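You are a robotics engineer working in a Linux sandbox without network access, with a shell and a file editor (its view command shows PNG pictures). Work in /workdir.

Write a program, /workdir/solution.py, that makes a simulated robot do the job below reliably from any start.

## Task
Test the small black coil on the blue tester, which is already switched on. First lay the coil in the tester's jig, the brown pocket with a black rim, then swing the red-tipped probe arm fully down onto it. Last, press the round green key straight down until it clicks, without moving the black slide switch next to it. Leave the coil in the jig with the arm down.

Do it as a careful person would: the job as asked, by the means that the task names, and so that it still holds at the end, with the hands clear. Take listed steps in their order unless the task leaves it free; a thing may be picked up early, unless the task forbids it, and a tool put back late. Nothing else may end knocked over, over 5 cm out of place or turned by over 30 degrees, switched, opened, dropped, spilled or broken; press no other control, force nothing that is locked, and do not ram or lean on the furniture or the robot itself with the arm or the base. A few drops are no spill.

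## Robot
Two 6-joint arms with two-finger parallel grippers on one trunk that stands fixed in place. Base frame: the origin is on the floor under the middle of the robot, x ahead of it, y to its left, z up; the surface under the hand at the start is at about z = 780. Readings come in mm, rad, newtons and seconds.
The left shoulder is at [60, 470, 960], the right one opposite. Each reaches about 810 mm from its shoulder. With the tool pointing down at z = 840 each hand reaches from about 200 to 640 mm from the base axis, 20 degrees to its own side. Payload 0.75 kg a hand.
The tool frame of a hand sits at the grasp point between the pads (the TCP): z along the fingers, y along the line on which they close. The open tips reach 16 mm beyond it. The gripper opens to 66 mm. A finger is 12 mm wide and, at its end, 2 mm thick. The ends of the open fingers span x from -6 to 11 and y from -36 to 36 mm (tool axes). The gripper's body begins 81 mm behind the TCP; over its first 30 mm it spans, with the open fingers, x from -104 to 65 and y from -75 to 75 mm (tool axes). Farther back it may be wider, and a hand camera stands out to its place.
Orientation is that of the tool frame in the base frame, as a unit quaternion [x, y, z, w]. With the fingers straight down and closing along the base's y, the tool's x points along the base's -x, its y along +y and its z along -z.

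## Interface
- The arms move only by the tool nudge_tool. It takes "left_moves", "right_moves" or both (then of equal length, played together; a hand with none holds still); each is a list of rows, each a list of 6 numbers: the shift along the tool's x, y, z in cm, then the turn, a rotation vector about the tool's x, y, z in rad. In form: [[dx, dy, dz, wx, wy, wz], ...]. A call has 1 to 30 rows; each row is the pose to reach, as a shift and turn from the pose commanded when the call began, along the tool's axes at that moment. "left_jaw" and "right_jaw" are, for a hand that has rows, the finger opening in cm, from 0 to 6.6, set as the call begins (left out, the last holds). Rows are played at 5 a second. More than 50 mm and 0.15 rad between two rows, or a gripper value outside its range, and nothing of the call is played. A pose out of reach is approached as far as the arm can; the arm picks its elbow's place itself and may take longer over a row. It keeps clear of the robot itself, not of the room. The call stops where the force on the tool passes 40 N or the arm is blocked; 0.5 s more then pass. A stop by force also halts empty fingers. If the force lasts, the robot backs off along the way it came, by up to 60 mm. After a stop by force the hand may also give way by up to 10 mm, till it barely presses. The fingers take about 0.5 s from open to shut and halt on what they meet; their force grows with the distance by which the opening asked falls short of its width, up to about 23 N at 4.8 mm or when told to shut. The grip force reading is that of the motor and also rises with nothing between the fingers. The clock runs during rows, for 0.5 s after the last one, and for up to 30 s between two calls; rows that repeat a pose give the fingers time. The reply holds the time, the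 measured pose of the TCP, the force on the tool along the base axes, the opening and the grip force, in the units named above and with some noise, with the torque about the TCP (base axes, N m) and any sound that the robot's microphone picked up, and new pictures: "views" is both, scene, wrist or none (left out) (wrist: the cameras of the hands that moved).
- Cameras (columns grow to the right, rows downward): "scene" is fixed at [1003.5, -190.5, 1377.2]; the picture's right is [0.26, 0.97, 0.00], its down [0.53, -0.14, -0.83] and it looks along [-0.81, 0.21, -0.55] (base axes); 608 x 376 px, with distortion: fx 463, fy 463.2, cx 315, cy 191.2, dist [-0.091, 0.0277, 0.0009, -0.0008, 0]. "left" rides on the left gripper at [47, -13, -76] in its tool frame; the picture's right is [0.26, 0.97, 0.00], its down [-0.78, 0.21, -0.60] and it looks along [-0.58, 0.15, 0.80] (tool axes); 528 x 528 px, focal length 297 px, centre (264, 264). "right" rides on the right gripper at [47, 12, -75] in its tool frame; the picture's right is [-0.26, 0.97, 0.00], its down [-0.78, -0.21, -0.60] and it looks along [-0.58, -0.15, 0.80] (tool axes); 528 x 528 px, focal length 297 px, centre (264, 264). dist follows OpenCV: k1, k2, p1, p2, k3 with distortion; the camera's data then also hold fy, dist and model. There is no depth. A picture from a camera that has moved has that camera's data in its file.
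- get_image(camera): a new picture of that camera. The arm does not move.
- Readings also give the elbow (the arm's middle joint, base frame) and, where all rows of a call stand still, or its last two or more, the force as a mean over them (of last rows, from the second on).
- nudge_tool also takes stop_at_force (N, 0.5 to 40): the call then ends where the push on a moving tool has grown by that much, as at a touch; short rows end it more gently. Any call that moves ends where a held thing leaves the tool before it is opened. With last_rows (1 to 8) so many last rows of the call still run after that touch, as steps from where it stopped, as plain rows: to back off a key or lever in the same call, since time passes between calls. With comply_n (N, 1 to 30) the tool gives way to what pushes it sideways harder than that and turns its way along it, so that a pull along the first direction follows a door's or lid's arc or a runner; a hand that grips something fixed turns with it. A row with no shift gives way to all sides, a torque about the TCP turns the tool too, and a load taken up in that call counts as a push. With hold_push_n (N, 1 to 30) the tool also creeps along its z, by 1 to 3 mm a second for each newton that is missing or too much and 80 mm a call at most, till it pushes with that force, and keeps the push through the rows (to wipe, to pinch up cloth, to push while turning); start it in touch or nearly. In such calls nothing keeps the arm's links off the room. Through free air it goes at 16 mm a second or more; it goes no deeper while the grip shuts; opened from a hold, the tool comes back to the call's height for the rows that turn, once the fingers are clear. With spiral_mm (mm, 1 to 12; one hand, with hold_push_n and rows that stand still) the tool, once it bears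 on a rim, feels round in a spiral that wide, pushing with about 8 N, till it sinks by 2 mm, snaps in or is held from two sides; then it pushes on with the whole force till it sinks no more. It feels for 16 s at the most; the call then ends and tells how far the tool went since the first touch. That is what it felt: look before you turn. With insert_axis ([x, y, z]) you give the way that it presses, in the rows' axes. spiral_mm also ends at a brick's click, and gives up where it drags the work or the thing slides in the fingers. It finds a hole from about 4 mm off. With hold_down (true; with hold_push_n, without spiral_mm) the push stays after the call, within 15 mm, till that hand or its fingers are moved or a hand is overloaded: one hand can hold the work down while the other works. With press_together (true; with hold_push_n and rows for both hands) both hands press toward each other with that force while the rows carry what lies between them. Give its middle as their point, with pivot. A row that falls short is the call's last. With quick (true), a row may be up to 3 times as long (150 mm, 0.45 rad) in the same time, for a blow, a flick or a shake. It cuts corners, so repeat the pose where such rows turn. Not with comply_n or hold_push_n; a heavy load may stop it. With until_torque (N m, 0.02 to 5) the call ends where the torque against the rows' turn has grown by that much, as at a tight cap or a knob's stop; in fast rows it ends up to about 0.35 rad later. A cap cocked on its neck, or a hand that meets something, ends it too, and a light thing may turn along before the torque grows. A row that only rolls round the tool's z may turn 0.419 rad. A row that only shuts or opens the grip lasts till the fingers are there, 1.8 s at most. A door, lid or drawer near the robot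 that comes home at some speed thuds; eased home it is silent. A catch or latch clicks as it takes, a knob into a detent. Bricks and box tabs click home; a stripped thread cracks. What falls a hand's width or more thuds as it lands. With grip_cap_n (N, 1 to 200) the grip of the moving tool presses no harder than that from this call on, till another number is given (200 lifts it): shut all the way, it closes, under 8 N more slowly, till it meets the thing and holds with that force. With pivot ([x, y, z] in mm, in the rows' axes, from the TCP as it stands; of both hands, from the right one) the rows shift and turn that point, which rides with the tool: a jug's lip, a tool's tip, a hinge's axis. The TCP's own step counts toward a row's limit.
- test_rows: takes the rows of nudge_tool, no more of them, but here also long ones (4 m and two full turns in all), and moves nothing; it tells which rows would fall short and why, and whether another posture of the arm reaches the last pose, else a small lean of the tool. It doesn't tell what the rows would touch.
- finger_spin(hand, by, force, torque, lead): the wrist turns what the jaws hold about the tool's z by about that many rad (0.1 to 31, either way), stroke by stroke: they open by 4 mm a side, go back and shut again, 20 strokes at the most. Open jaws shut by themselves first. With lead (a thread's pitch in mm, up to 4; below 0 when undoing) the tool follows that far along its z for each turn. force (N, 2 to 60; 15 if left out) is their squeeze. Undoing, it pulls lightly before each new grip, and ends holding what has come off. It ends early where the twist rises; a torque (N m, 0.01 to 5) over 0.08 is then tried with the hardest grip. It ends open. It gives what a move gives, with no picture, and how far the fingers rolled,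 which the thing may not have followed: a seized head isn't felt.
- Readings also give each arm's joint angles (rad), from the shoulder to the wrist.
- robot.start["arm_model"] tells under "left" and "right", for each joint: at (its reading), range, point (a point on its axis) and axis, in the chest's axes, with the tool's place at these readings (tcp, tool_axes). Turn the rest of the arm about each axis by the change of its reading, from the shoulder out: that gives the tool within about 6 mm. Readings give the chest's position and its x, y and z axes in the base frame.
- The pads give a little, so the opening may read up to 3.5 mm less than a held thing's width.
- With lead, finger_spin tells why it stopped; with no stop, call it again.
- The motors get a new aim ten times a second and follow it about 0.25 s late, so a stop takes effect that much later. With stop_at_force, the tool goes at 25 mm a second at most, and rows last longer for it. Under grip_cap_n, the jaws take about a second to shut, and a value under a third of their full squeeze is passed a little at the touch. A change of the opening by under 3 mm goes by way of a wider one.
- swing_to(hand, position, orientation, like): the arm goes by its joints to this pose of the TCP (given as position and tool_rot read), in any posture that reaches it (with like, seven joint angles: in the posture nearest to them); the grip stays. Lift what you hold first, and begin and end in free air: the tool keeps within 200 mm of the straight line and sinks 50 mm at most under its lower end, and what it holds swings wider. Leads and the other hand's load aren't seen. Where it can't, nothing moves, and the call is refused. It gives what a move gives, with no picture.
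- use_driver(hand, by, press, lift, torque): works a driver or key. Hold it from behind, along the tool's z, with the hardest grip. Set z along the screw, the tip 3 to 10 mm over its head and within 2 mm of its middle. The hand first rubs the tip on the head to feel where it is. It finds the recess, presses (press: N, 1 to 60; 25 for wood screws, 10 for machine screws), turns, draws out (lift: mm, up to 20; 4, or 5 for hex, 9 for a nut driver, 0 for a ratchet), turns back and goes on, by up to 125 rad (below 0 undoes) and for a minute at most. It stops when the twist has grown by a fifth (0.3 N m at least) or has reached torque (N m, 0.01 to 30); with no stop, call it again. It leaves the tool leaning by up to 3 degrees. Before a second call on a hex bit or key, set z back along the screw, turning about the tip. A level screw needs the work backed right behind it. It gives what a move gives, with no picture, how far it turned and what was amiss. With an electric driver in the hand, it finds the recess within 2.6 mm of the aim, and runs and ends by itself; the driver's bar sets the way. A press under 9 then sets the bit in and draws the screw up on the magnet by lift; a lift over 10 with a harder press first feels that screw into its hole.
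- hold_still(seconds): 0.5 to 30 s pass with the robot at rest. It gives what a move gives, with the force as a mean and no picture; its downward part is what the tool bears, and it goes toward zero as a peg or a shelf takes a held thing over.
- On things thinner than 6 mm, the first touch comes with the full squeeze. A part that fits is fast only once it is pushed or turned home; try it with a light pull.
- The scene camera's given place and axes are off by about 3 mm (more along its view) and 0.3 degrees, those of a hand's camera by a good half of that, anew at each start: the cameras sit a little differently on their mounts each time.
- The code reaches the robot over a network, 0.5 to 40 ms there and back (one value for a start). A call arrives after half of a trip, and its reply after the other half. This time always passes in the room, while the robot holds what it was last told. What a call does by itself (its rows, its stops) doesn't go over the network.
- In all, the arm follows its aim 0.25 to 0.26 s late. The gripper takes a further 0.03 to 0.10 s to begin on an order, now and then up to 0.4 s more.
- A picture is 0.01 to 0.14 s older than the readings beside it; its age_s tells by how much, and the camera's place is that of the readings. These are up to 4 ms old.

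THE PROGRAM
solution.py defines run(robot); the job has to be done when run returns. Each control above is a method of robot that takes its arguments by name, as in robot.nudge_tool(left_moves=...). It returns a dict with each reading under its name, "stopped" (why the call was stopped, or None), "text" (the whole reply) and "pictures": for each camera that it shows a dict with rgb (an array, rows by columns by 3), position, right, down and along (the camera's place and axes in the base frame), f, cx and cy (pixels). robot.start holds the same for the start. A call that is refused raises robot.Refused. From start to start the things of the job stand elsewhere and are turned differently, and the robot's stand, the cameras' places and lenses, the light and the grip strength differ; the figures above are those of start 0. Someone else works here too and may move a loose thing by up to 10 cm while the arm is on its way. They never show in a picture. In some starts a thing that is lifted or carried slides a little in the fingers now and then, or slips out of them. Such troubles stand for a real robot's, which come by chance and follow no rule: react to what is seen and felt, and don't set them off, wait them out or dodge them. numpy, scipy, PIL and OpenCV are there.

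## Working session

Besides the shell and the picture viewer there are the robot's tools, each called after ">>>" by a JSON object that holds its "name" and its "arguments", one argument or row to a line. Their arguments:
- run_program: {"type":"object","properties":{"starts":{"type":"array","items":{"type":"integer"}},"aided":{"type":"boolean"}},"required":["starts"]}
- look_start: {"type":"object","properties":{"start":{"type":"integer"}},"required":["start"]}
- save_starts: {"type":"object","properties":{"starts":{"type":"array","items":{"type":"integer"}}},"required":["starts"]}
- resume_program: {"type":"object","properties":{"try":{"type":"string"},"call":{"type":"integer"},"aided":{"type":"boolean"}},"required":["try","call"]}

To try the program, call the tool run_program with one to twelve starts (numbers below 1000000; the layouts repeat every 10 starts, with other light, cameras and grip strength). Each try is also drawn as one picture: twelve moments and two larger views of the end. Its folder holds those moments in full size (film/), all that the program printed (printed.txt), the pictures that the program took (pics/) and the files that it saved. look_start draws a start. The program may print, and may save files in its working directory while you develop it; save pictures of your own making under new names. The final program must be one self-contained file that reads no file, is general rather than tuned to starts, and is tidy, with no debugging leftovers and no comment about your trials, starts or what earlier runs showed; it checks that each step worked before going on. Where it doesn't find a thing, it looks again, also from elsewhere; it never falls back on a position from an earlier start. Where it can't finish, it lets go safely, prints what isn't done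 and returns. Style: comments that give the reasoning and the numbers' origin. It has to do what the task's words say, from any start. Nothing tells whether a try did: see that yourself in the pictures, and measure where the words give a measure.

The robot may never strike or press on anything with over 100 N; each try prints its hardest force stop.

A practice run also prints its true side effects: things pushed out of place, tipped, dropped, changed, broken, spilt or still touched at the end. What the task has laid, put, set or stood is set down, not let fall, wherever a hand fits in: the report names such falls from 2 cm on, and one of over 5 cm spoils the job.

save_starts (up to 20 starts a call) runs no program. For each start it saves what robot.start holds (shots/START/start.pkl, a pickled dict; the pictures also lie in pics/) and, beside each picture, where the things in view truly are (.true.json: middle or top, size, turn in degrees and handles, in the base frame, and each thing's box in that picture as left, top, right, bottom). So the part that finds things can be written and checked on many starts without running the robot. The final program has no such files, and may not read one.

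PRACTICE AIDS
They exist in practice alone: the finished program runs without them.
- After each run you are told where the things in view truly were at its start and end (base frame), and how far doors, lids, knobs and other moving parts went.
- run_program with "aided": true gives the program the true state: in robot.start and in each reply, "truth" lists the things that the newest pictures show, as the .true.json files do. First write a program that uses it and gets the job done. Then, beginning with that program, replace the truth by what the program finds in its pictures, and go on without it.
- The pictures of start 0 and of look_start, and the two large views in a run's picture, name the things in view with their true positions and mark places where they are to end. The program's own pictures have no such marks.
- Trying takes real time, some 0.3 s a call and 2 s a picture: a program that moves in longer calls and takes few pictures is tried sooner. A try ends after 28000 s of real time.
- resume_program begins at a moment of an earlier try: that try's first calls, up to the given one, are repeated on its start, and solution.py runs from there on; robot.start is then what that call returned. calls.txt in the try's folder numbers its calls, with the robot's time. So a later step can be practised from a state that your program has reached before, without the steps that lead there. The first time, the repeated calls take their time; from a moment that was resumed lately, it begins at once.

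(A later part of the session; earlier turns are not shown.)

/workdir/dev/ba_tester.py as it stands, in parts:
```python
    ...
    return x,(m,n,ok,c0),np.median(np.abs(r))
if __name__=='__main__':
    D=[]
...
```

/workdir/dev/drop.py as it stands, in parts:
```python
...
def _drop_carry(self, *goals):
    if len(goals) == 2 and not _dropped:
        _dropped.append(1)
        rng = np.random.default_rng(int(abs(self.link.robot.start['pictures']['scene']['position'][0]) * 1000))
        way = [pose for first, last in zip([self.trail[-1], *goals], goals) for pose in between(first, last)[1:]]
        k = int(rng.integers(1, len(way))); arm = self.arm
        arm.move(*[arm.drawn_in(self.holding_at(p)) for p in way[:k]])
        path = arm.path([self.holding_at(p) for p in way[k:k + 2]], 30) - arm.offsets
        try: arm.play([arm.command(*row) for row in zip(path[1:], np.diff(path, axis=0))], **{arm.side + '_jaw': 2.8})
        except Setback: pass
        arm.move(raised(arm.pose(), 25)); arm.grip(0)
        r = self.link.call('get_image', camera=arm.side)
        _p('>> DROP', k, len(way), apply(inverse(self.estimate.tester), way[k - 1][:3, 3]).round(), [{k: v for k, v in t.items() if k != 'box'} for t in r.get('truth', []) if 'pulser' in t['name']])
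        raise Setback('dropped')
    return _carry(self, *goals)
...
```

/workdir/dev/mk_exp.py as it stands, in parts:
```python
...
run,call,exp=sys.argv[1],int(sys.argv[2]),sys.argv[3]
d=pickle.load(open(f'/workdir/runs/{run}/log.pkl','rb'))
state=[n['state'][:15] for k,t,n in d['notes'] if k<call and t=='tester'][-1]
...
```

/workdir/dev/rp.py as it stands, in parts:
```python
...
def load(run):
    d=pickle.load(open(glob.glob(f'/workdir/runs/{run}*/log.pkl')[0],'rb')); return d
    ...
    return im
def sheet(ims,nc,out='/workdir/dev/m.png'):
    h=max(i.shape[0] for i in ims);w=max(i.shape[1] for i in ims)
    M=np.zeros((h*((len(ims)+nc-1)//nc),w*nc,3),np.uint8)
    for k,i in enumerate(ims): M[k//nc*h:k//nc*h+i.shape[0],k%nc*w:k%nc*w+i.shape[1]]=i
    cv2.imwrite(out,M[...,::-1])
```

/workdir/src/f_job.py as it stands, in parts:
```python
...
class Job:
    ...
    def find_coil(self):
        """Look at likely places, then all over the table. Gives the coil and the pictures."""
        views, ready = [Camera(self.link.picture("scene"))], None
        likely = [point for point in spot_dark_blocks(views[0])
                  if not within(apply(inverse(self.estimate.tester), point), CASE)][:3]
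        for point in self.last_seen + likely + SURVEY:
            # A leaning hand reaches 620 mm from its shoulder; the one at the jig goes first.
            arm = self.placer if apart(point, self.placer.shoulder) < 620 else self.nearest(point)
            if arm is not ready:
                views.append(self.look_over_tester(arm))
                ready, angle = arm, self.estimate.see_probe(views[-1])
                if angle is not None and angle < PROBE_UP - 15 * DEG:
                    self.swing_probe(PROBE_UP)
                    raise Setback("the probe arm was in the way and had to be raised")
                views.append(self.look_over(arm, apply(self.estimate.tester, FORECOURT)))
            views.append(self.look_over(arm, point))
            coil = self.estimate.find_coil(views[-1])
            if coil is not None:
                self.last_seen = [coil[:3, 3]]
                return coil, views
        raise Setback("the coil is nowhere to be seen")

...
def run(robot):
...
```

```bash
cd /workdir && for f in runs/016_*/log.txt; do echo "== $f"; grep -E '>>|heard|PLAN|Error' $f | cut -c1-210 | uniq -c | head -12; done
```

```text
== runs/016_start0/log.txt
      1   PLAN right 180 0 h 22.0 goal [350.   0. 780.] 73 False
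      1   PLAN left 270 20 h 22.0 goal [375.31 111.51 780.  ] 90 True
      1 >> DROP 6 8 [-50.  45.  68.] [{'name': 'pulser coil', 'centre': [419.0, 107.0, 830.0], 'size': [38.0, 24.0, 20.0], 'yaw': 82.0, 'tilt': 0, 'foot_top_z': [820.0, 840.0]}]
      1 >> Setback: dropped.
      1   PLAN left 270 20 h 68.0 goal [426.74 104.49 821.76] 90 True
      1   [112] !! None ['heard: click']
== runs/016_start1/log.txt
      1   PLAN left 270 20 h 22.0 goal [319.55  63.48 780.  ] 90 True
      1 >> DROP 3 8 [-103.   42.   68.] [{'name': 'pulser coil', 'centre': [322.0, 58.0, 790.0], 'size': [38.0, 24.0, 20.0], 'yaw': 90.0, 'tilt': 0, 'foot_top_z': [780.0, 800.0]}]
      1 >> Setback: dropped.
      1   PLAN left 270 20 h 22.0 goal [316.29  67.79 780.  ] 90 True
      1   [73] !! None ['heard: thud']
      1   [91] !! None ['heard: click']
== runs/016_start2/log.txt
      1   PLAN right 180 0 h 22.0 goal [270. -80. 780.] 44 False
      1   PLAN left 270 20 h 22.0 goal [313.9  113.93 780.  ] 90 True
      1 >> DROP 3 8 [-106.   46.   68.] [{'name': 'pulser coil', 'centre': [316.0, 115.0, 790.0], 'size': [38.0, 24.0, 20.0], 'yaw': -90.0, 'tilt': 0, 'foot_top_z': [780.0, 800.0]}]
      1 >> Setback: dropped.
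      1   PLAN left 270 20 h 22.0 goal [314.85 113.14 780.  ] 90 True
      1   [108] !! None ['heard: click']
== runs/016_start3/log.txt
      1   PLAN right 270 0 h 22.0 goal [330.  20. 780.] 72 False
      1   PLAN left 270 20 h 22.0 goal [361.05 163.01 780.  ] 91 True
      1 >> DROP 2 8 [-105.   45.   53.] [{'name': 'pulser coil', 'centre': [369.0, 167.0, 790.0], 'size': [38.0, 24.0, 20.0], 'yaw': -90.0, 'tilt': 0, 'foot_top_z': [780.0, 800.0]}]
      1 >> Setback: dropped.
      1 >> Setback: no hand has the room and the reach to move the coil.
      1   PLAN left 270 20 h 22.0 goal [359.78 163.91 780.  ] 91 True
      1 >> Setback: the left arm was stopped: stopped in row 8 (left hand): the held thing left the tool; the commanded pose is now the measured one.
      1   PLAN left 270 20 h 22.0 goal [358.87 164.25 780.  ] 91 True
      1   [139] !! None ['heard: click']
== runs/016_start4/log.txt
      1   PLAN right 180 0 h 22.0 goal [330. -20. 780.] 72 False
      1   PLAN left 270 20 h 22.0 goal [320.72 165.77 780.  ] 91 True
      1 >> DROP 2 8 [-105.   45.   53.] [{'name': 'pulser coil', 'centre': [323.0, 163.0, 790.0], 'size': [38.0, 24.0, 20.0], 'yaw': 85.0, 'tilt': 0, 'foot_top_z': [780.0, 800.0]}]
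      1 >> Setback: dropped.
      1   PLAN left 270 20 h 22.0 goal [321.27 165.54 780.  ] 91 True
      1   [107] !! None ['heard: click']
== runs/016_start5/log.txt
      1   PLAN right 180 0 h 22.0 goal [310. -40. 780.] 71 False
      1   PLAN left 270 20 h 22.0 goal [312.78 115.71 780.  ] 90 True
      1 >> DROP 6 8 [-51.  45.  68.] [{'name': 'pulser coil', 'centre': [320.0, 121.0, 792.0], 'size': [38.0, 24.0, 20.0], 'yaw': 151.0, 'tilt': 90, 'foot_top_z': [780.0, 804.0]}]
      1 >> Setback: dropped.
     14 >> Setback: the coil is nowhere to be seen.
      1 >> Not done: the coil is not in the jig.
      1 >> Not done: the probe arm is not down on the coil.
      1 >> Not done: the green key is not pressed.
== runs/016_start7/log.txt
      1   PLAN right 180 0 h 22.0 goal [290. -60. 780.] 45 False
      1   PLAN left 270 20 h 22.0 goal [318.28  64.36 780.  ] 91 True
      1 >> DROP 1 8 [-105.   45.   37.] [{'name': 'pulser coil', 'centre': [215.0, 111.0, 790.0], 'size': [38.0, 24.0, 20.0], 'yaw': 36.0, 'tilt': 2, 'foot_top_z': [779.0, 801.0]}]
      1 >> Setback: dropped.
      2 >> Setback: the coil is nowhere to be seen.
      1   PLAN left 0 0 h 22.0 goal [270.  80. 780.] 72 False
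      1 >> Setback: the fingers shut to 0 mm, which is not the coil.
     11 >> Setback: the coil is nowhere to be seen.
      1 >> Not done: the coil is not in the jig.
      1 >> Not done: the probe arm is not down on the coil.
      1 >> Not done: the green key is not pressed.
== runs/016_start9/log.txt
      1   PLAN right 180 0 h 22.0 goal [310. -40. 780.] 71 False
      1   PLAN left 270 20 h 22.0 goal [320.82  67.18 780.  ] 90 True
      1 >> DROP 7 8 [-32.  45.  68.] [{'name': 'pulser coil', 'centre': [388.0, 61.0, 836.0], 'size': [38.0, 24.0, 20.0], 'yaw': 90.0, 'tilt': 0, 'foot_top_z': [826.0, 847.0]}]
      1 >> Setback: dropped.
      1   PLAN left 270 20 h 68.0 goal [392.5   61.08 822.21] 90 True
      1   [115] !! None ['heard: click']
```

```bash
cd /workdir && cat > dev/near.py <<'E'
# near.py RUN x y z first last : crops of hand pictures round a base point
import sys,pickle,numpy as np,cv2
def crops(run,P,a,b,n=4):
    d=pickle.load(open(f'/workdir/runs/{run}/log.pkl','rb')); out=[]
    for i,(c,args,r) in enumerate(d['log']):
        if c!='get_image' or not a<=i+1<=b: continue
        side,p=list(r['pictures'].items())[0]
        v=np.array(P)-p['position']; z=v@p['along']; u=p['cx']+p['f']*(v@p['right'])/z; w=p['cy']+p['f']*(v@p['down'])/z
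        H,W=p['rgb'].shape[:2]; h=int(max(40,60*p['f']/z))
        if z>0 and 10<u<W-10 and 10<w<H-10:
            im=cv2.getRectSubPix(p['rgb'],(2*h,2*h),(u,w)); im=cv2.resize(im,(380,380),interpolation=cv2.INTER_CUBIC)
            cv2.putText(im,f'{run[-6:]} {i+1} {side}',(5,20),0,.6,(255,255,0),2); out.append(im)
    out=out[:n]; return np.hstack(out+[np.zeros_like(out[0])]*(n-len(out)))
if __name__=='__main__':
    rows=[crops(a[0],[float(v) for v in a[1:4]],int(a[4]),int(a[5])) for a in [s.split(',') for s in sys.argv[1:]]]
    cv2.imwrite('/workdir/dev/m.png',np.vstack(rows)[...,::-1])
E
grep -n -A3 DROP runs/016_start5/log.txt | cut -c1-100; grep -n -A3 DROP runs/016_start7/log.txt | cut -c1-100;  grep -A14 'PLAN left 0 0' runs/016_start7/log.txt | cut -c1-180; python3 dev/near.py 016_start5,320,121,792,50,70 016_start7,215,111,790,50,70
```

```text
44:>> DROP 6 8 [-51.  45.  68.] [{'name': 'pulser coil', 'centre': [320.0, 121.0, 792.0], 'size': [3
45->> Setback: dropped.
46-  [54] t=65.8 left to [ 404.  115. 1020.] miss [ 0.3 -0.1  0.3] F [ 0.8 -1.4 -7.8] w 0.0
47-  [57] t=72.0 left to [ 380.  112. 1020.] miss [ 0.8 -0.4  0.7] F [-6.3  5.4 -8.3] w 66.0
43:>> DROP 1 8 [-105.   45.   37.] [{'name': 'pulser coil', 'centre': [215.0, 111.0, 790.0], 'size':
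44->> Setback: dropped.
45-  [53] t=64.8 left to [ 320.   65. 1020.] miss [1.3 0.9 0.7] F [-0.9  0.8 -8.7] w 0.0
46-  [56] t=70.6 left to [ 388.   66. 1020.] miss [-1.3  2.   0.1] F [-13.4  15.8  -7.6] w 66.0
  PLAN left 0 0 h 22.0 goal [270.  80. 780.] 72 False
  [205] t=294.3 left to [216. 111. 855.] miss [ 1.7  0.  -0.2] F [ 1.4 -3.   5.3] w 40.0
  [206] coil 78 {'black': 0.67, 'brass': 0.71, 'copper': 0.95, 'core': 1.0} (array([214.65, 114.04, 779.97]), array([ 0.1 , -1.06, 36.39])) 
  [207] t=296.2 left to [215. 114. 810.] miss [ 0.5  0.2 -0.2] F [ 1.5 -3.2  5.8] w 40.0
  [208] coil 79 {'black': 0.69, 'brass': 0.93, 'copper': 0.9, 'core': 1.0} (array([215.02, 114.66, 780.04]), array([ 0.04, -1.09, 36.83])) 
  [209] t=297.4 left to [215. 115. 786.] miss [ 0.1 -0.7 15.7] F [ 1.5 -2.6  6.2] w 40.0
  [210] t=298.3 left to [215. 115. 786.] miss [-0.  -0.4 15.5] F [0.5 0.  3.9] w 40.0
  [211] t=299.2 left to [215. 115. 786.] miss [-0.3 -0.2 15.4] F [-1.1  4.5  4.1] w 40.0
  [212] t=300.2 left to [215. 115. 786.] miss [-0.4 -0.  15.1] F [ 0.  -1.2  5.7] w 40.0
  [213] t=301.1 left to [215. 115. 786.] miss [-0.4 -0.1 14.9] F [ 0.1 -1.3  6.1] w 40.0
  [214] coil 75 {'black': 0.75, 'brass': 0.47, 'copper': 0.85, 'core': 1.0} (array([214.27, 114.99, 780.01]), array([-0.24, -0.89, 37.21])) 
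  [215] t=302.2 left to [214. 115. 786.] miss [-0.4 -0.  14.8] F [ 3.7 -4.   2.9] w 40.0
  [216] t=303.2 left to [214. 115. 786.] miss [-0.5  0.7 14.1] F [ 1.4 -2.9  3.8] w 40.0
  [217] t=304.1 left to [214. 115. 786.] miss [-0.6  0.9 14. ] F [ 1.4 -2.9  2.9] w 40.0
  [218] t=305.0 left to [214. 115. 786.] miss [-0.7  1.  13.9] F [ 2.2 -3.8  2.1] w 40.0
```

View /workdir/dev/m.png

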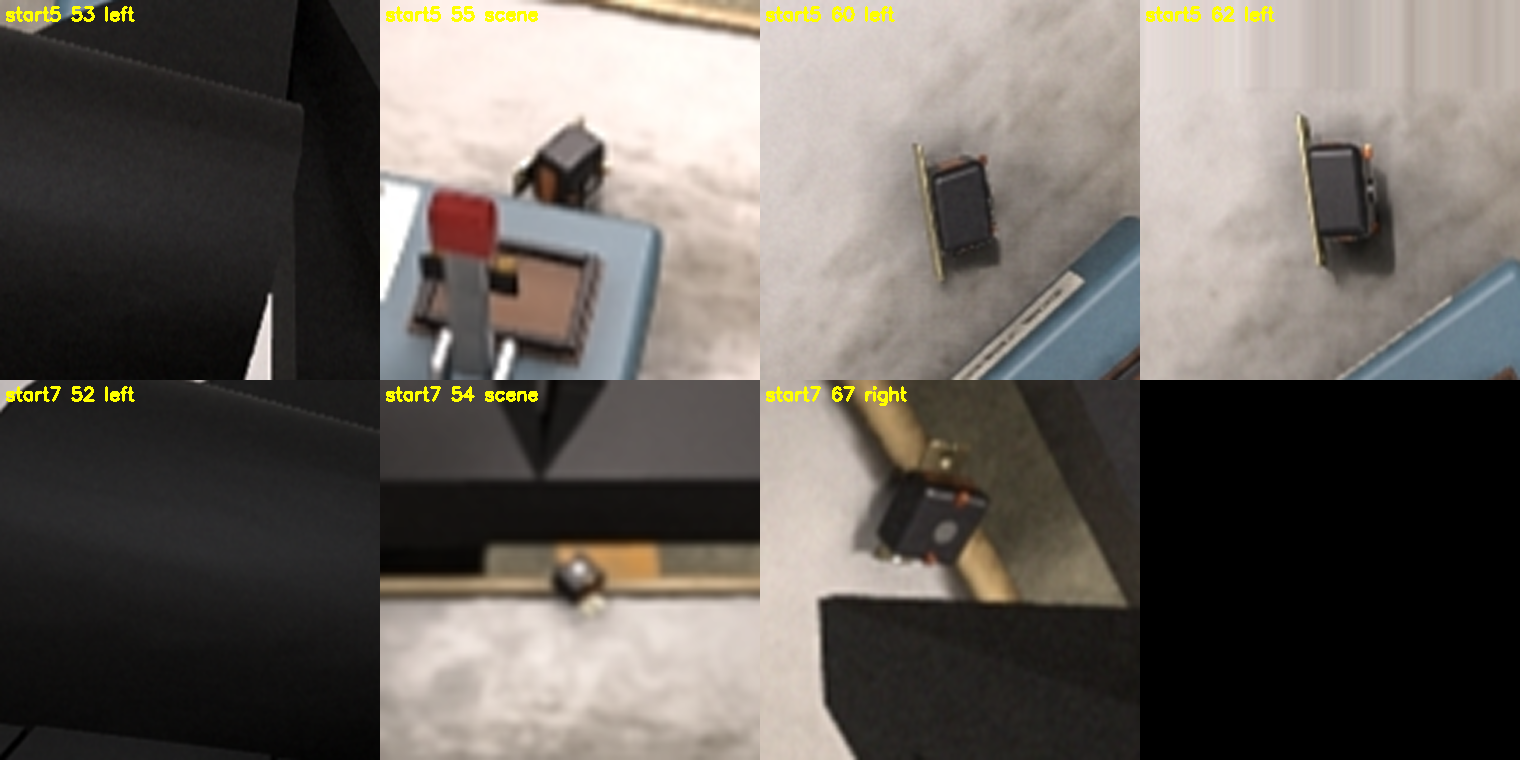

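```bash
cd /workdir && wc -l src/*.py && cat build.sh && cat src/a_head.py src/b_vision.py
```

```text
  153 src/a_head.py
  341 src/b_vision.py
  278 src/c_arm.py
  145 src/d_estimate.py
  183 src/e_plan.py
  346 src/f_job.py
 1446 total
#!/bin/bash
cd /workdir; cat src/[a-z]_*.py > solution.py
[ "$1" = dev ] && cat dev/hook.py >> solution.py
python3 -c "import ast;ast.parse(open('solution.py').read())"
"""Test the coil: lay it in the jig, swing the probe arm down, press the green key.

The arms read their own pose some millimetres and degrees wrong, and the jig leaves the
coil only 3.5 mm a side. So each contact is aimed by a picture from close by, in which
the outlines of a measured model (tester, coil, fingers) are fitted to edges. The same
fits tell the offsets of the arm's joints, which makes the next move land where meant.

The jig lies out of reach of the hand on the coil's side. That hand therefore sets the
coil down on a bare patch of table that both hands reach, and the other one takes over.

Lengths are in mm and angles in rad. A pose is a 4 x 4 matrix, in the base frame unless
said otherwise.
"""
from collections import namedtuple
from itertools import islice, product

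import cv2
import numpy as np
from scipy.ndimage import maximum_filter
from scipy.spatial.transform import Rotation

DEG = np.pi / 180
TABLE_Z = 780.0  # from the robot's description
UP = np.array([0.0, 0.0, 1.0])

# The tester, measured in close pictures. Its frame lies on the table under its middle,
# with x from the jig to the hinge and y from the key to the jig. Rectangles are
# (x0, x1, y0, y1).
CASE, CASE_TOP = (-60, 60, -90, 90), 40.0
PANEL = (-53.4, -2.9, -83.7, 7.0)
DISPLAY, DISPLAY_TOP = (13.0, 41.4, -69.8, -7.1), 42.8
JIG, JIG_FLOOR, JIG_RIM = (-30.5, 2.5, 22.5, 67.5), 42.0, 45.0
SEAT = np.array([-14.0, 45.0, JIG_FLOOR])
KEY, KEY_RADIUS = np.array([-24.0, -58.0, 46.0]), 8.8  # the middle of its top
HINGE = np.array([40.0, 45.0, 70.0])
PROBE_UP = 105 * DEG  # 0 is down on the coil
RED_TIP = ((80.5, 100.2), (-9.0, 9.0), (-3.4, 6.6))  # along the probe arm, across, thick

# The coil, measured likewise: a rounded block on a brass strip, with a grey core between
# two copper terminals on top. Its frame lies under its middle, with x along the strip.
BLOCK, ROUNDING = ((-11.35, 11.35), (-12.0, 12.0), (0.5, 18.5)), 3.0
STRIP, STRIP_TOP = (-19.0, 19.0, -6.8, 6.8), 1.2
TERMINAL_X, TERMINAL_HALF, CORE_RADIUS, COIL_TOP = 9.6, 1.5, 3.3, 20.0

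# A finger, measured in the hand cameras: (tool x, outward from the pad, tool z).
FINGERTIP = np.array([3.1, 0.0, 16.0])
FINGER_EDGES = (((-16.1, 3.9, -24), (-1.9, 0, 16)),
                ((-1.9, 0, 16), (8.1, 0, 16)),
                ((8.1, 1.5, 16), (13.7, 16.4, -14)))
FINGER_HULL = ((-1.9, 0, 16), (8.1, 0, 16), (8.1, 2, 16), (16, 22, -25), (25, 4, -50),
               (25, 30, -50), (25, 6, -68), (20, 35, -68), (-32, 8, -68), (-32, 35, -68))
FULL_OPENING = 66.0


class Setback(Exception):
    """A step did not go as planned; it may be tried again."""


# ------------------------------------------------------------------------- geometry

def unit(vectors):
    return vectors / np.linalg.norm(vectors, axis=-1, keepdims=True)


def wrap(angle, period=2 * np.pi):
    return (angle + period / 2) % period - period / 2


def turn(rotation_vector):
    return cv2.Rodrigues(np.asarray(rotation_vector, float))[0]


def turn_vector(axes):
    return Rotation.from_matrix(axes).as_rotvec()


def frame(place=(0, 0, 0), axes=None):
    pose = np.eye(4)
    pose[:3, 3] = place
    if axes is not None:
        pose[:3, :3] = axes
    return pose


def inverse(pose):
    return frame(-pose[:3, :3].T @ pose[:3, 3], pose[:3, :3].T)


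def apply(pose, points):
    return np.asarray(points, float) @ pose[:3, :3].T + pose[:3, 3]


def raised(pose, height):
    return frame(height * UP) @ pose


def lying(x, y, yaw, z=TABLE_Z):
    """The pose of a thing that stands upright on a level surface."""
    return frame((x, y, z), turn(yaw * UP))


def yaw_of(pose):
    return np.arctan2(pose[1, 0], pose[0, 0])


def apart(first, second):
    """The level distance between two points."""
    return np.hypot(first[0] - second[0], first[1] - second[1])


def between(first, last):
    """Upright poses from one to the other, some 20 mm or 0.2 rad apart."""
    shift, swing = last[:3, 3] - first[:3, 3], wrap(yaw_of(last) - yaw_of(first))
    count = int(2 + max(np.linalg.norm(shift) / 20, abs(swing) / 0.2))
    return [frame(first[:3, 3] + part * shift, turn((yaw_of(first) + part * swing) * UP))
            for part in np.linspace(0, 1, count)]


def fingertips_at(point, heading, lean):
    """The tool pose with the fingertips round `point` and the camera toward `heading`.

    With a lean the fingers point toward the heading, and the hand's body draws back.
    """
    axes = turn(heading * UP) @ turn((0, -lean, 0)) @ np.diag([1.0, -1.0, -1.0])
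    return frame(point - axes @ FINGERTIP, axes)


def corners(rectangle, z):
    """A level rectangle's corners, counter-clockwise from above."""
    x0, x1, y0, y1 = rectangle
    return np.array([(x0, y0, z), (x1, y0, z), (x1, y1, z), (x0, y1, z)], float)


def within(points, rectangle, margin=0.0):
    x0, x1, y0, y1 = rectangle
    x, y = points[..., 0], points[..., 1]
    return (x > x0 - margin) & (x < x1 + margin) & (y > y0 - margin) & (y < y1 + margin)


def grid(rectangle, step, z):
    x0, x1, y0, y1 = rectangle
    x, y = np.meshgrid(np.arange(x0, x1 + step / 2, step), np.arange(y0, y1 + step / 2, step),
                       indexing="ij")
    return np.stack([x, y, np.full(x.shape, float(z))], axis=-1)


def rounded_box(extents, radius):
    """Points whose convex hull is the box with its edges rounded."""
    ball = unit(np.array([d for d in product((-2, -1, 0, 1, 2), repeat=3) if any(d)], float))
    core = np.array(list(product(*[(low + radius, high - radius) for low, high in extents])))
    return (core[:, None] + radius * ball).reshape(-1, 3)


# ------------------------------------------------------------------------- pictures

class Camera:
    """One picture, with the lens and the pose that took it."""

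    def __init__(self, picture):
        axes = np.column_stack([picture[name] for name in ("right", "down", "along")])
        self.pose = frame(picture["position"], Rotation.from_matrix(axes).as_matrix())
        self.focal = np.array([picture["f"], picture.get("fy", picture["f"])])
        self.centre = np.array([picture["cx"], picture["cy"]]) - 0.5  # to array indices
        self.distortion = picture.get("dist")
        rgb = cv2.GaussianBlur(picture["rgb"].astype(np.float32), (0, 0), 0.7)
        # The grey table is the largest bright thing in view. Scaling it to (1, 1, 1)
        # takes out exposure and colour cast; clipped pixels have lost their cast.
        pixels = rgb.reshape(-1, 3)
        pixels = pixels[pixels.max(axis=1) < 250]
        bright = pixels[pixels.min(axis=1) >= np.percentile(pixels.min(axis=1), 75)]
        self.rgb = rgb / np.maximum(np.median(bright, axis=0), 1)
        self.open = np.ones(rgb.shape[:2], np.uint8)  # 0 where something hides the view

    def pixels(self, points):
        """Where points, given in the camera's frame, fall in the picture."""
        xy = np.clip(points[..., :2] / np.maximum(points[..., 2:], 1.0), -20, 20)
        if self.distortion is not None:
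            k1, k2, p1, p2, k3 = self.distortion
            x, y = np.moveaxis(np.clip(xy, -1.2, 1.2), -1, 0)  # beyond the picture anyway
            r2 = x * x + y * y
            radial = 1 + r2 * (k1 + r2 * (k2 + r2 * k3))
            xy = np.stack([x * radial + 2 * p1 * x * y + p2 * (r2 + 2 * x * x),
                           y * radial + 2 * p2 * x * y + p1 * (r2 + 2 * y * y)], axis=-1)
        return xy * self.focal + self.centre

    def project(self, points):
        return self.pixels(apply(inverse(self.pose), points))

    def sample(self, pixels, image=None):
        """The colours at a 2-D array of pixels, and which of them are in plain view."""
        pixels = pixels.astype(np.float32)
        values = cv2.remap(self.rgb if image is None else image, pixels, None,
                           cv2.INTER_LINEAR, borderMode=cv2.BORDER_REPLICATE)
        return values, cv2.remap(self.open, pixels, None, cv2.INTER_NEAREST) > 0

    def hide(self, points, margin):
        """Ignore the pixels that a convex body, given in the camera's frame, covers."""
        hull = cv2.convexHull(np.round(self.pixels(points)).astype(np.int32))
        cv2.fillConvexPoly(self.open, hull, 0)
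        cv2.polylines(self.open, [hull], True, 0, 2 * margin)


def tint(rgb, weights):
    """A colour difference relative to the brightness, so that shade does not change it."""
    return rgb @ np.asarray(weights, np.float32) / (rgb.mean(axis=-1) + 0.15)


WARM, GREEN, RED = (1, 0, -1), (-0.7, 1, -0.3), (1, -1, 0)

# The kinds of edge: weights on (r, g, b) that make the inside higher than the outside,
# and the least step over 2 px, relative to the brightness there. That is about a third
# of what such edges show in a soft picture.
Edge = namedtuple("Edge", "weights least")
EDGES = {
    "panel": Edge((1, 0, 0), 0.10),
    "display": Edge((0.4, 0.4, 0.2), 0.15),
    "jig": Edge((1.2, -0.1, -1), 0.06),
    "key": Edge((-1, 0.7, 0), 0.10),
    "red": Edge((0.7, -1, 0), 0.10),
    "black": Edge((-0.4, -0.4, -0.2), 0.10),
    "brass": Edge((-0.35, 1.35, -1), 0.065),
    "copper": Edge((1, 0, -1), 0.05),
    "core": Edge((0.4, 0.4, 0.2), 0.06),
}


def along_lines(starts, ends, spacing):
    """Evenly spaced points on a chain of lines, and the lines' directions there."""
    starts, ends = np.asarray(starts, float), np.asarray(ends, float)
    lengths = np.linalg.norm(ends - starts, axis=1)
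    total = np.cumsum(lengths)
    count = max(1, round(total[-1] / spacing))
    marks = (np.arange(count) + 0.5) * total[-1] / count
    line = np.searchsorted(total, marks)
    directions = unit(ends[line] - starts[line])
    return ends[line] - (total[line] - marks)[:, None] * directions, directions


def around(polygon, spacing):
    return along_lines(polygon, np.roll(polygon, -1, axis=0), spacing)


def spokes(count):
    angles = np.arange(count) * 2 * np.pi / count
    return np.column_stack([np.cos(angles), np.sin(angles), np.zeros(count)])


def silhouette(body, pose):
    """The corners of a convex body's outline, counter-clockwise as the camera sees it."""
    seen = apply(pose, body)
    flat = (1000 * seen[:, :2] / np.maximum(seen[:, 2:], 1.0)).astype(np.float32)
    return body[cv2.convexHull(flat, clockwise=True, returnPoints=False).ravel()]


def behind(points, polygon, pose):
    """Which points the camera sees inside a convex, counter-clockwise polygon."""
    rays = apply(pose, polygon)
    return (apply(pose, points) @ np.cross(rays, np.roll(rays, -1, axis=0)).T < 0).all(axis=1)


# An outline is a list of (kind, points, directions) in the thing's own frame, running
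# counter-clockwise round the inside. `pose` is that of the thing in the camera's frame.

def tester_outline(pose):
    eye = inverse(pose)[:3, 3]
    # A wall of the jig that faces the camera meets the floor; the others hide its edge.
    floor = corners(JIG, JIG_FLOOR)
    ends = np.roll(floor, -1, axis=0)
    facing = np.cross(ends - floor, eye - floor)[:, 2] > 0
    lift = np.where(facing, 0, JIG_RIM - JIG_FLOOR)[:, None] * UP
    # Of the key only the far half of the top's rim stands against the panel.
    far = spokes(24)[spokes(24) @ (eye - KEY) < KEY_RADIUS]
    return [("panel", *around(corners(PANEL, CASE_TOP), 4)),
            ("display", *around(corners(DISPLAY, DISPLAY_TOP), 4)),
            ("jig", *along_lines(floor + lift, ends + lift, 3)),
            ("key", KEY + KEY_RADIUS * far, np.cross(UP, far))]


BLOCK_BODY = rounded_box(BLOCK, ROUNDING)
COIL_BODY = np.vstack([BLOCK_BODY, corners(STRIP, 0)])
RED_BODY = rounded_box(RED_TIP, ROUNDING)


def coil_outline(pose):
    block, strip = silhouette(BLOCK_BODY, pose), silhouette(corners(STRIP, STRIP_TOP), pose)
    outline = [("core", COIL_TOP * UP + CORE_RADIUS * spokes(12), np.cross(UP, spokes(12)))]
    for kind, polygon, other in (("black", block, strip), ("brass", strip, block)):
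        points, directions = around(polygon, 2)
        free = ~behind(points, other, pose)
        outline.append((kind, points[free], directions[free]))
    for x in (-TERMINAL_X, TERMINAL_X):
        top = (x - TERMINAL_HALF, x + TERMINAL_HALF, -TERMINAL_HALF, TERMINAL_HALF)
        body = np.vstack([corners(top, COIL_TOP), corners(top, BLOCK[2][1])])
        outline.append(("copper", *around(silhouette(body, pose), 1.5)))
    return outline


def red_tip_outline(pose):
    return [("red", *around(silhouette(RED_BODY, pose), 2))]


def on_finger(points, side, opening):
    return (np.asarray(points, float) + (0, opening / 2, 0)) * (1, side, 1)


def finger_outline(opening):
    starts, ends = np.transpose(FINGER_EDGES, (1, 0, 2))
    # One finger is the other's mirror image, so its edges run the other way.
    return [("black", *along_lines(on_finger(a, side, opening), on_finger(b, side, opening), 2))
            for side, a, b in ((-1, starts, ends), (1, ends, starts))]


def probe_pose(angle):
    """The probe arm in the tester's frame, with x from the hinge to the red tip."""
    return frame(HINGE, turn((0, angle, 0)) @ turn(np.pi * UP))


class Trace:
    """An outline as it falls in a picture."""

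    def __init__(self, camera, pose, outline):
        parts = outline(pose)
        self.camera = camera
        self.kinds = np.concatenate([[kind] * len(points) for kind, points, _ in parts])
        self.points = np.vstack([part[1] for part in parts])
        directions = np.vstack([part[2] for part in parts])
        self.px_per_mm = camera.focal[0] / max(apply(pose, self.points)[:, 2].mean(), 60)
        self.at = camera.pixels(apply(pose, self.points))
        along = camera.pixels(apply(pose, self.points + 0.1 * directions)) - self.at
        self.outward = unit(np.column_stack([-along[:, 1], along[:, 0]]) + 1e-9)

    def steps(self, shifts, width):
        """The step across each point after each of its shifts, in units of its least one."""
        middle, across = self.at[:, None] + shifts, width / 2 * self.outward[:, None]
        inner, inner_open = self.camera.sample(middle - across)
        outer, outer_open = self.camera.sample(middle + across)
        weights = [np.divide(*EDGES[kind]) for kind in self.kinds]
        step = np.einsum("nkc,nc->nk", inner - outer, weights)
        return step, (inner + outer).mean(axis=-1) / 2 + 0.15, inner_open & outer_open

    def best_shift(self, reach):
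        """The shift of the whole, up to `reach` px, that meets most edges, and its score."""
        spacing = max(1.0, reach / 16)
        shifts = grid((-reach, reach, -reach, reach), spacing, 0)[..., :2].reshape(-1, 2)
        step, light, visible = self.steps(shifts, 3 + spacing)
        met = np.clip(step / light, 0, 2) * visible
        # Each kind has an equal say: the small marks are the telling ones.
        scores = sum(met[self.kinds == kind].mean(axis=0) for kind in np.unique(self.kinds))
        return shifts[scores.argmax()], scores.max()

    def edges(self, reach):
        """Seek each point's edge up to `reach` px to either side.

        Gives the edges' pixels, which of them were found, and which points are in view.
        """
        offsets = np.arange(-reach - 0.5, reach + 0.6, 0.5)
        step, light, visible = self.steps(offsets[:, None] * self.outward[:, None], 2)
        middle = step[:, 1:-1]
        peaks = (middle >= step[:, :-2]) & (middle > step[:, 2:]) & visible[:, 1:-1]
        nearness = 1 - 0.5 * np.abs(offsets[1:-1]) / reach
        rows, best = np.arange(len(step)), 1 + np.argmax(middle * peaks * nearness, axis=1)
        before, peak, after = (step[rows, best + k] for k in (-1, 0, 1))
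        vertex = 0.25 * (before - after) / np.minimum(before - 2 * peak + after, -1e-6)
        return (self.at + (offsets[best] + vertex)[:, None] * self.outward,
                peaks[rows, best - 1] & (peak > light[rows, best]), visible[:, len(offsets) // 2])


def solve(misses, guess, mean, cov, scale):
    """Gauss-Newton on pixel misses and a Gaussian prior; misses beyond `scale` fade out."""
    state, prior = guess.copy(), np.linalg.inv(cov)
    probes = np.diag(1e-2 * np.sqrt(np.diag(cov)))
    for _ in range(3):
        miss = misses(state)
        slopes = np.column_stack([(misses(state + d) - miss) / d.sum() for d in probes])
        weighted = slopes.T / (1 + (miss / scale) ** 2) / max(scale, 1.0) ** 2
        information = weighted @ slopes + prior
        state -= np.linalg.solve(information, weighted @ miss + prior @ (state - mean))
    return state, np.linalg.inv(information)


# `matched` counts the outline points that end within 1.2 px of an edge, and `share`
# gives their part of those in view, for each kind of edge.
Fit = namedtuple("Fit", "state cov matched share")


def refine(camera, placing, outline, mean, cov, guess, slack):
    """Draw an outline that is within 3 mm or `slack` px of its edges onto them."""
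    reach = max(slack, 3 * Trace(camera, placing(guess), outline).px_per_mm)
    # Blur and glare shift all edges in or out by some 0.4 px. That is fitted too, as
    # the last unknown, so that it does not pass for a change of distance.
    state, mean, cov = np.append(guess, 0.0), np.append(mean, 0.0), np.pad(cov, (0, 1))
    cov[-1, -1] = 0.4 ** 2
    for span in (reach, reach * 0.7, reach / 2, reach / 4, 0):
        span = max(2, round(span))
        trace = Trace(camera, placing(state[:-1]), outline)
        edges, found, in_view = trace.edges(span)

        def misses(s):
            pixels = camera.pixels(apply(placing(s[:-1]), trace.points))
            return ((pixels - edges) * trace.outward).sum(axis=1)[found] + s[-1]

        state, fitted_cov = solve(misses, state, mean, cov, span / 3)
    matched = trace.kinds[found][np.abs(misses(state)) < 1.2]
    share = {kind: np.sum(matched == kind) / max(np.sum(trace.kinds[in_view] == kind), 6)
             for kind in EDGES}
    return Fit(state[:-1], fitted_cov[:-1, :-1], len(matched), share)


def fit_outline(camera, placing, outline, mean, cov, reach, guesses=None, slack=4):
    """Fit a state to a picture; `placing(state)` is the thing's pose in the camera's frame.

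    Each guess is first shifted in the picture by up to `reach` mm, since edges alone
    would lock on their neighbours. The two that do best, and the mean itself, are refined.
    """
    def shifted(guess, trace, shift):
        def misses(s):
            return (camera.pixels(apply(placing(s), trace.points)) - trace.at - shift).ravel()

        return solve(misses, guess, guess, cov, 10)[0]

    ranking = []
    for guess in [mean] if guesses is None else guesses:
        trace = Trace(camera, placing(guess), outline)
        shift, score = trace.best_shift(reach * trace.px_per_mm)
        ranking.append((score, (guess, trace, shift)))
    ranking.sort(key=lambda entry: -entry[0])
    starts = [mean] + [shifted(*start) for _, start in ranking[:2]]
    return max((refine(camera, placing, outline, mean, cov, start, slack) for start in starts),
               key=lambda fit: sum(fit.share.values()))


WORKSPACE = (150, 750, -600, 600)  # the part of the table that the hands reach, and a rim


def spot_tester(camera):
    """Search the whole table for the tester's colours; gives (x, y, yaw) or None."""
    step = 4.0
    cells = grid(WORKSPACE, step, TABLE_Z + CASE_TOP)
    rgb, visible = camera.sample(camera.project(cells))
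    # Each colour counts fully from about the tint that it has in a pale picture.
    warm = tint(rgb, WARM)
    colours = np.stack([-warm / 0.25, warm / 0.35, tint(rgb, GREEN) / 0.35], axis=-1)
    colours = (np.clip(colours, 0, 1) * visible[..., None]).astype(np.float32)
    colours = np.pad(colours, ((30, 30), (30, 30), (0, 0)))
    best, best_score = None, 1.2  # of 3 at most; one colour alone gives up to 1
    for yaw in np.arange(72) * 5 * DEG:
        local = grid((-120, 120, -120, 120), step, 0) @ turn(yaw * UP)
        jig = within(local, JIG)
        key = np.linalg.norm(local[..., :2] - KEY[:2], axis=-1) < KEY_RADIUS
        blue = within(local, CASE) & ~(within(local, PANEL) | within(local, DISPLAY, 4)
                                       | within(local, JIG, 5))
        near = within(local, CASE, 12)
        pattern = np.stack([part / part.sum() - (near & ~part) / (near & ~part).sum()
                            for part in (blue, jig, key)], axis=-1).astype(np.float32)
        scores = cv2.matchTemplate(colours, pattern, cv2.TM_CCORR)
        if scores.max() > best_score:
            best_score = scores.max()
            best = np.array([*cells.reshape(-1, 3)[scores.argmax(), :2], yaw])
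    return best


def looks_bare(camera, cells):
    """Which of these points the picture shows as bare table: grey, light and smooth."""
    light = cv2.GaussianBlur(np.log(camera.rgb.mean(axis=-1) + 0.1), (0, 0), 1.0)
    slope = maximum_filter(np.hypot(*np.gradient(light)), 3)
    pixels = camera.project(cells)
    rgb, visible = camera.sample(pixels)
    # Shadows halve the light at most; stains tint it by under 0.2 and change it by
    # under 5 % a pixel.
    return (visible & (rgb.mean(axis=-1) > 0.4) & (np.abs(tint(rgb, WARM)) < 0.2)
            & (camera.sample(pixels, slope)[0] < 0.05))


def spot_dark_blocks(camera):
    """Points of the table where something dark of the coil's size stands, the best first."""
    cells = grid(WORKSPACE, 2.0, TABLE_Z + COIL_TOP / 2)
    rgb, visible = camera.sample(camera.project(cells))
    light = rgb.mean(axis=-1)
    # 18 mm lie within the block from any side; the opening removes its glinting core.
    block = cv2.blur(cv2.morphologyEx(light, cv2.MORPH_OPEN, np.ones((7, 7))), (9, 9))

    def ring(image):  # at 34 mm it clears the coil even in a slanting view
        return np.array([np.roll(image, shift, (0, 1))
                         for shift in np.round(17 * spokes(16)[:, :2]).astype(int)])

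    # A low rank allows for a neighbour on one side, not for the corner of a dark thing.
    surround = np.sort(ring(cv2.blur(light * visible, (3, 3))), axis=0)[5]
    contrast = (surround - block) / (surround + 0.15)
    contrast *= cv2.erode(np.uint8(visible), np.ones((5, 5)))
    peaks = (contrast == maximum_filter(contrast, 13)) & (contrast > 0.2)
    scores = contrast * (0.2 + ring(looks_bare(camera, cells)).mean(axis=0))
    return list(cells[peaks][np.argsort(-scores[peaks])] - COIL_TOP / 2 * UP)
```

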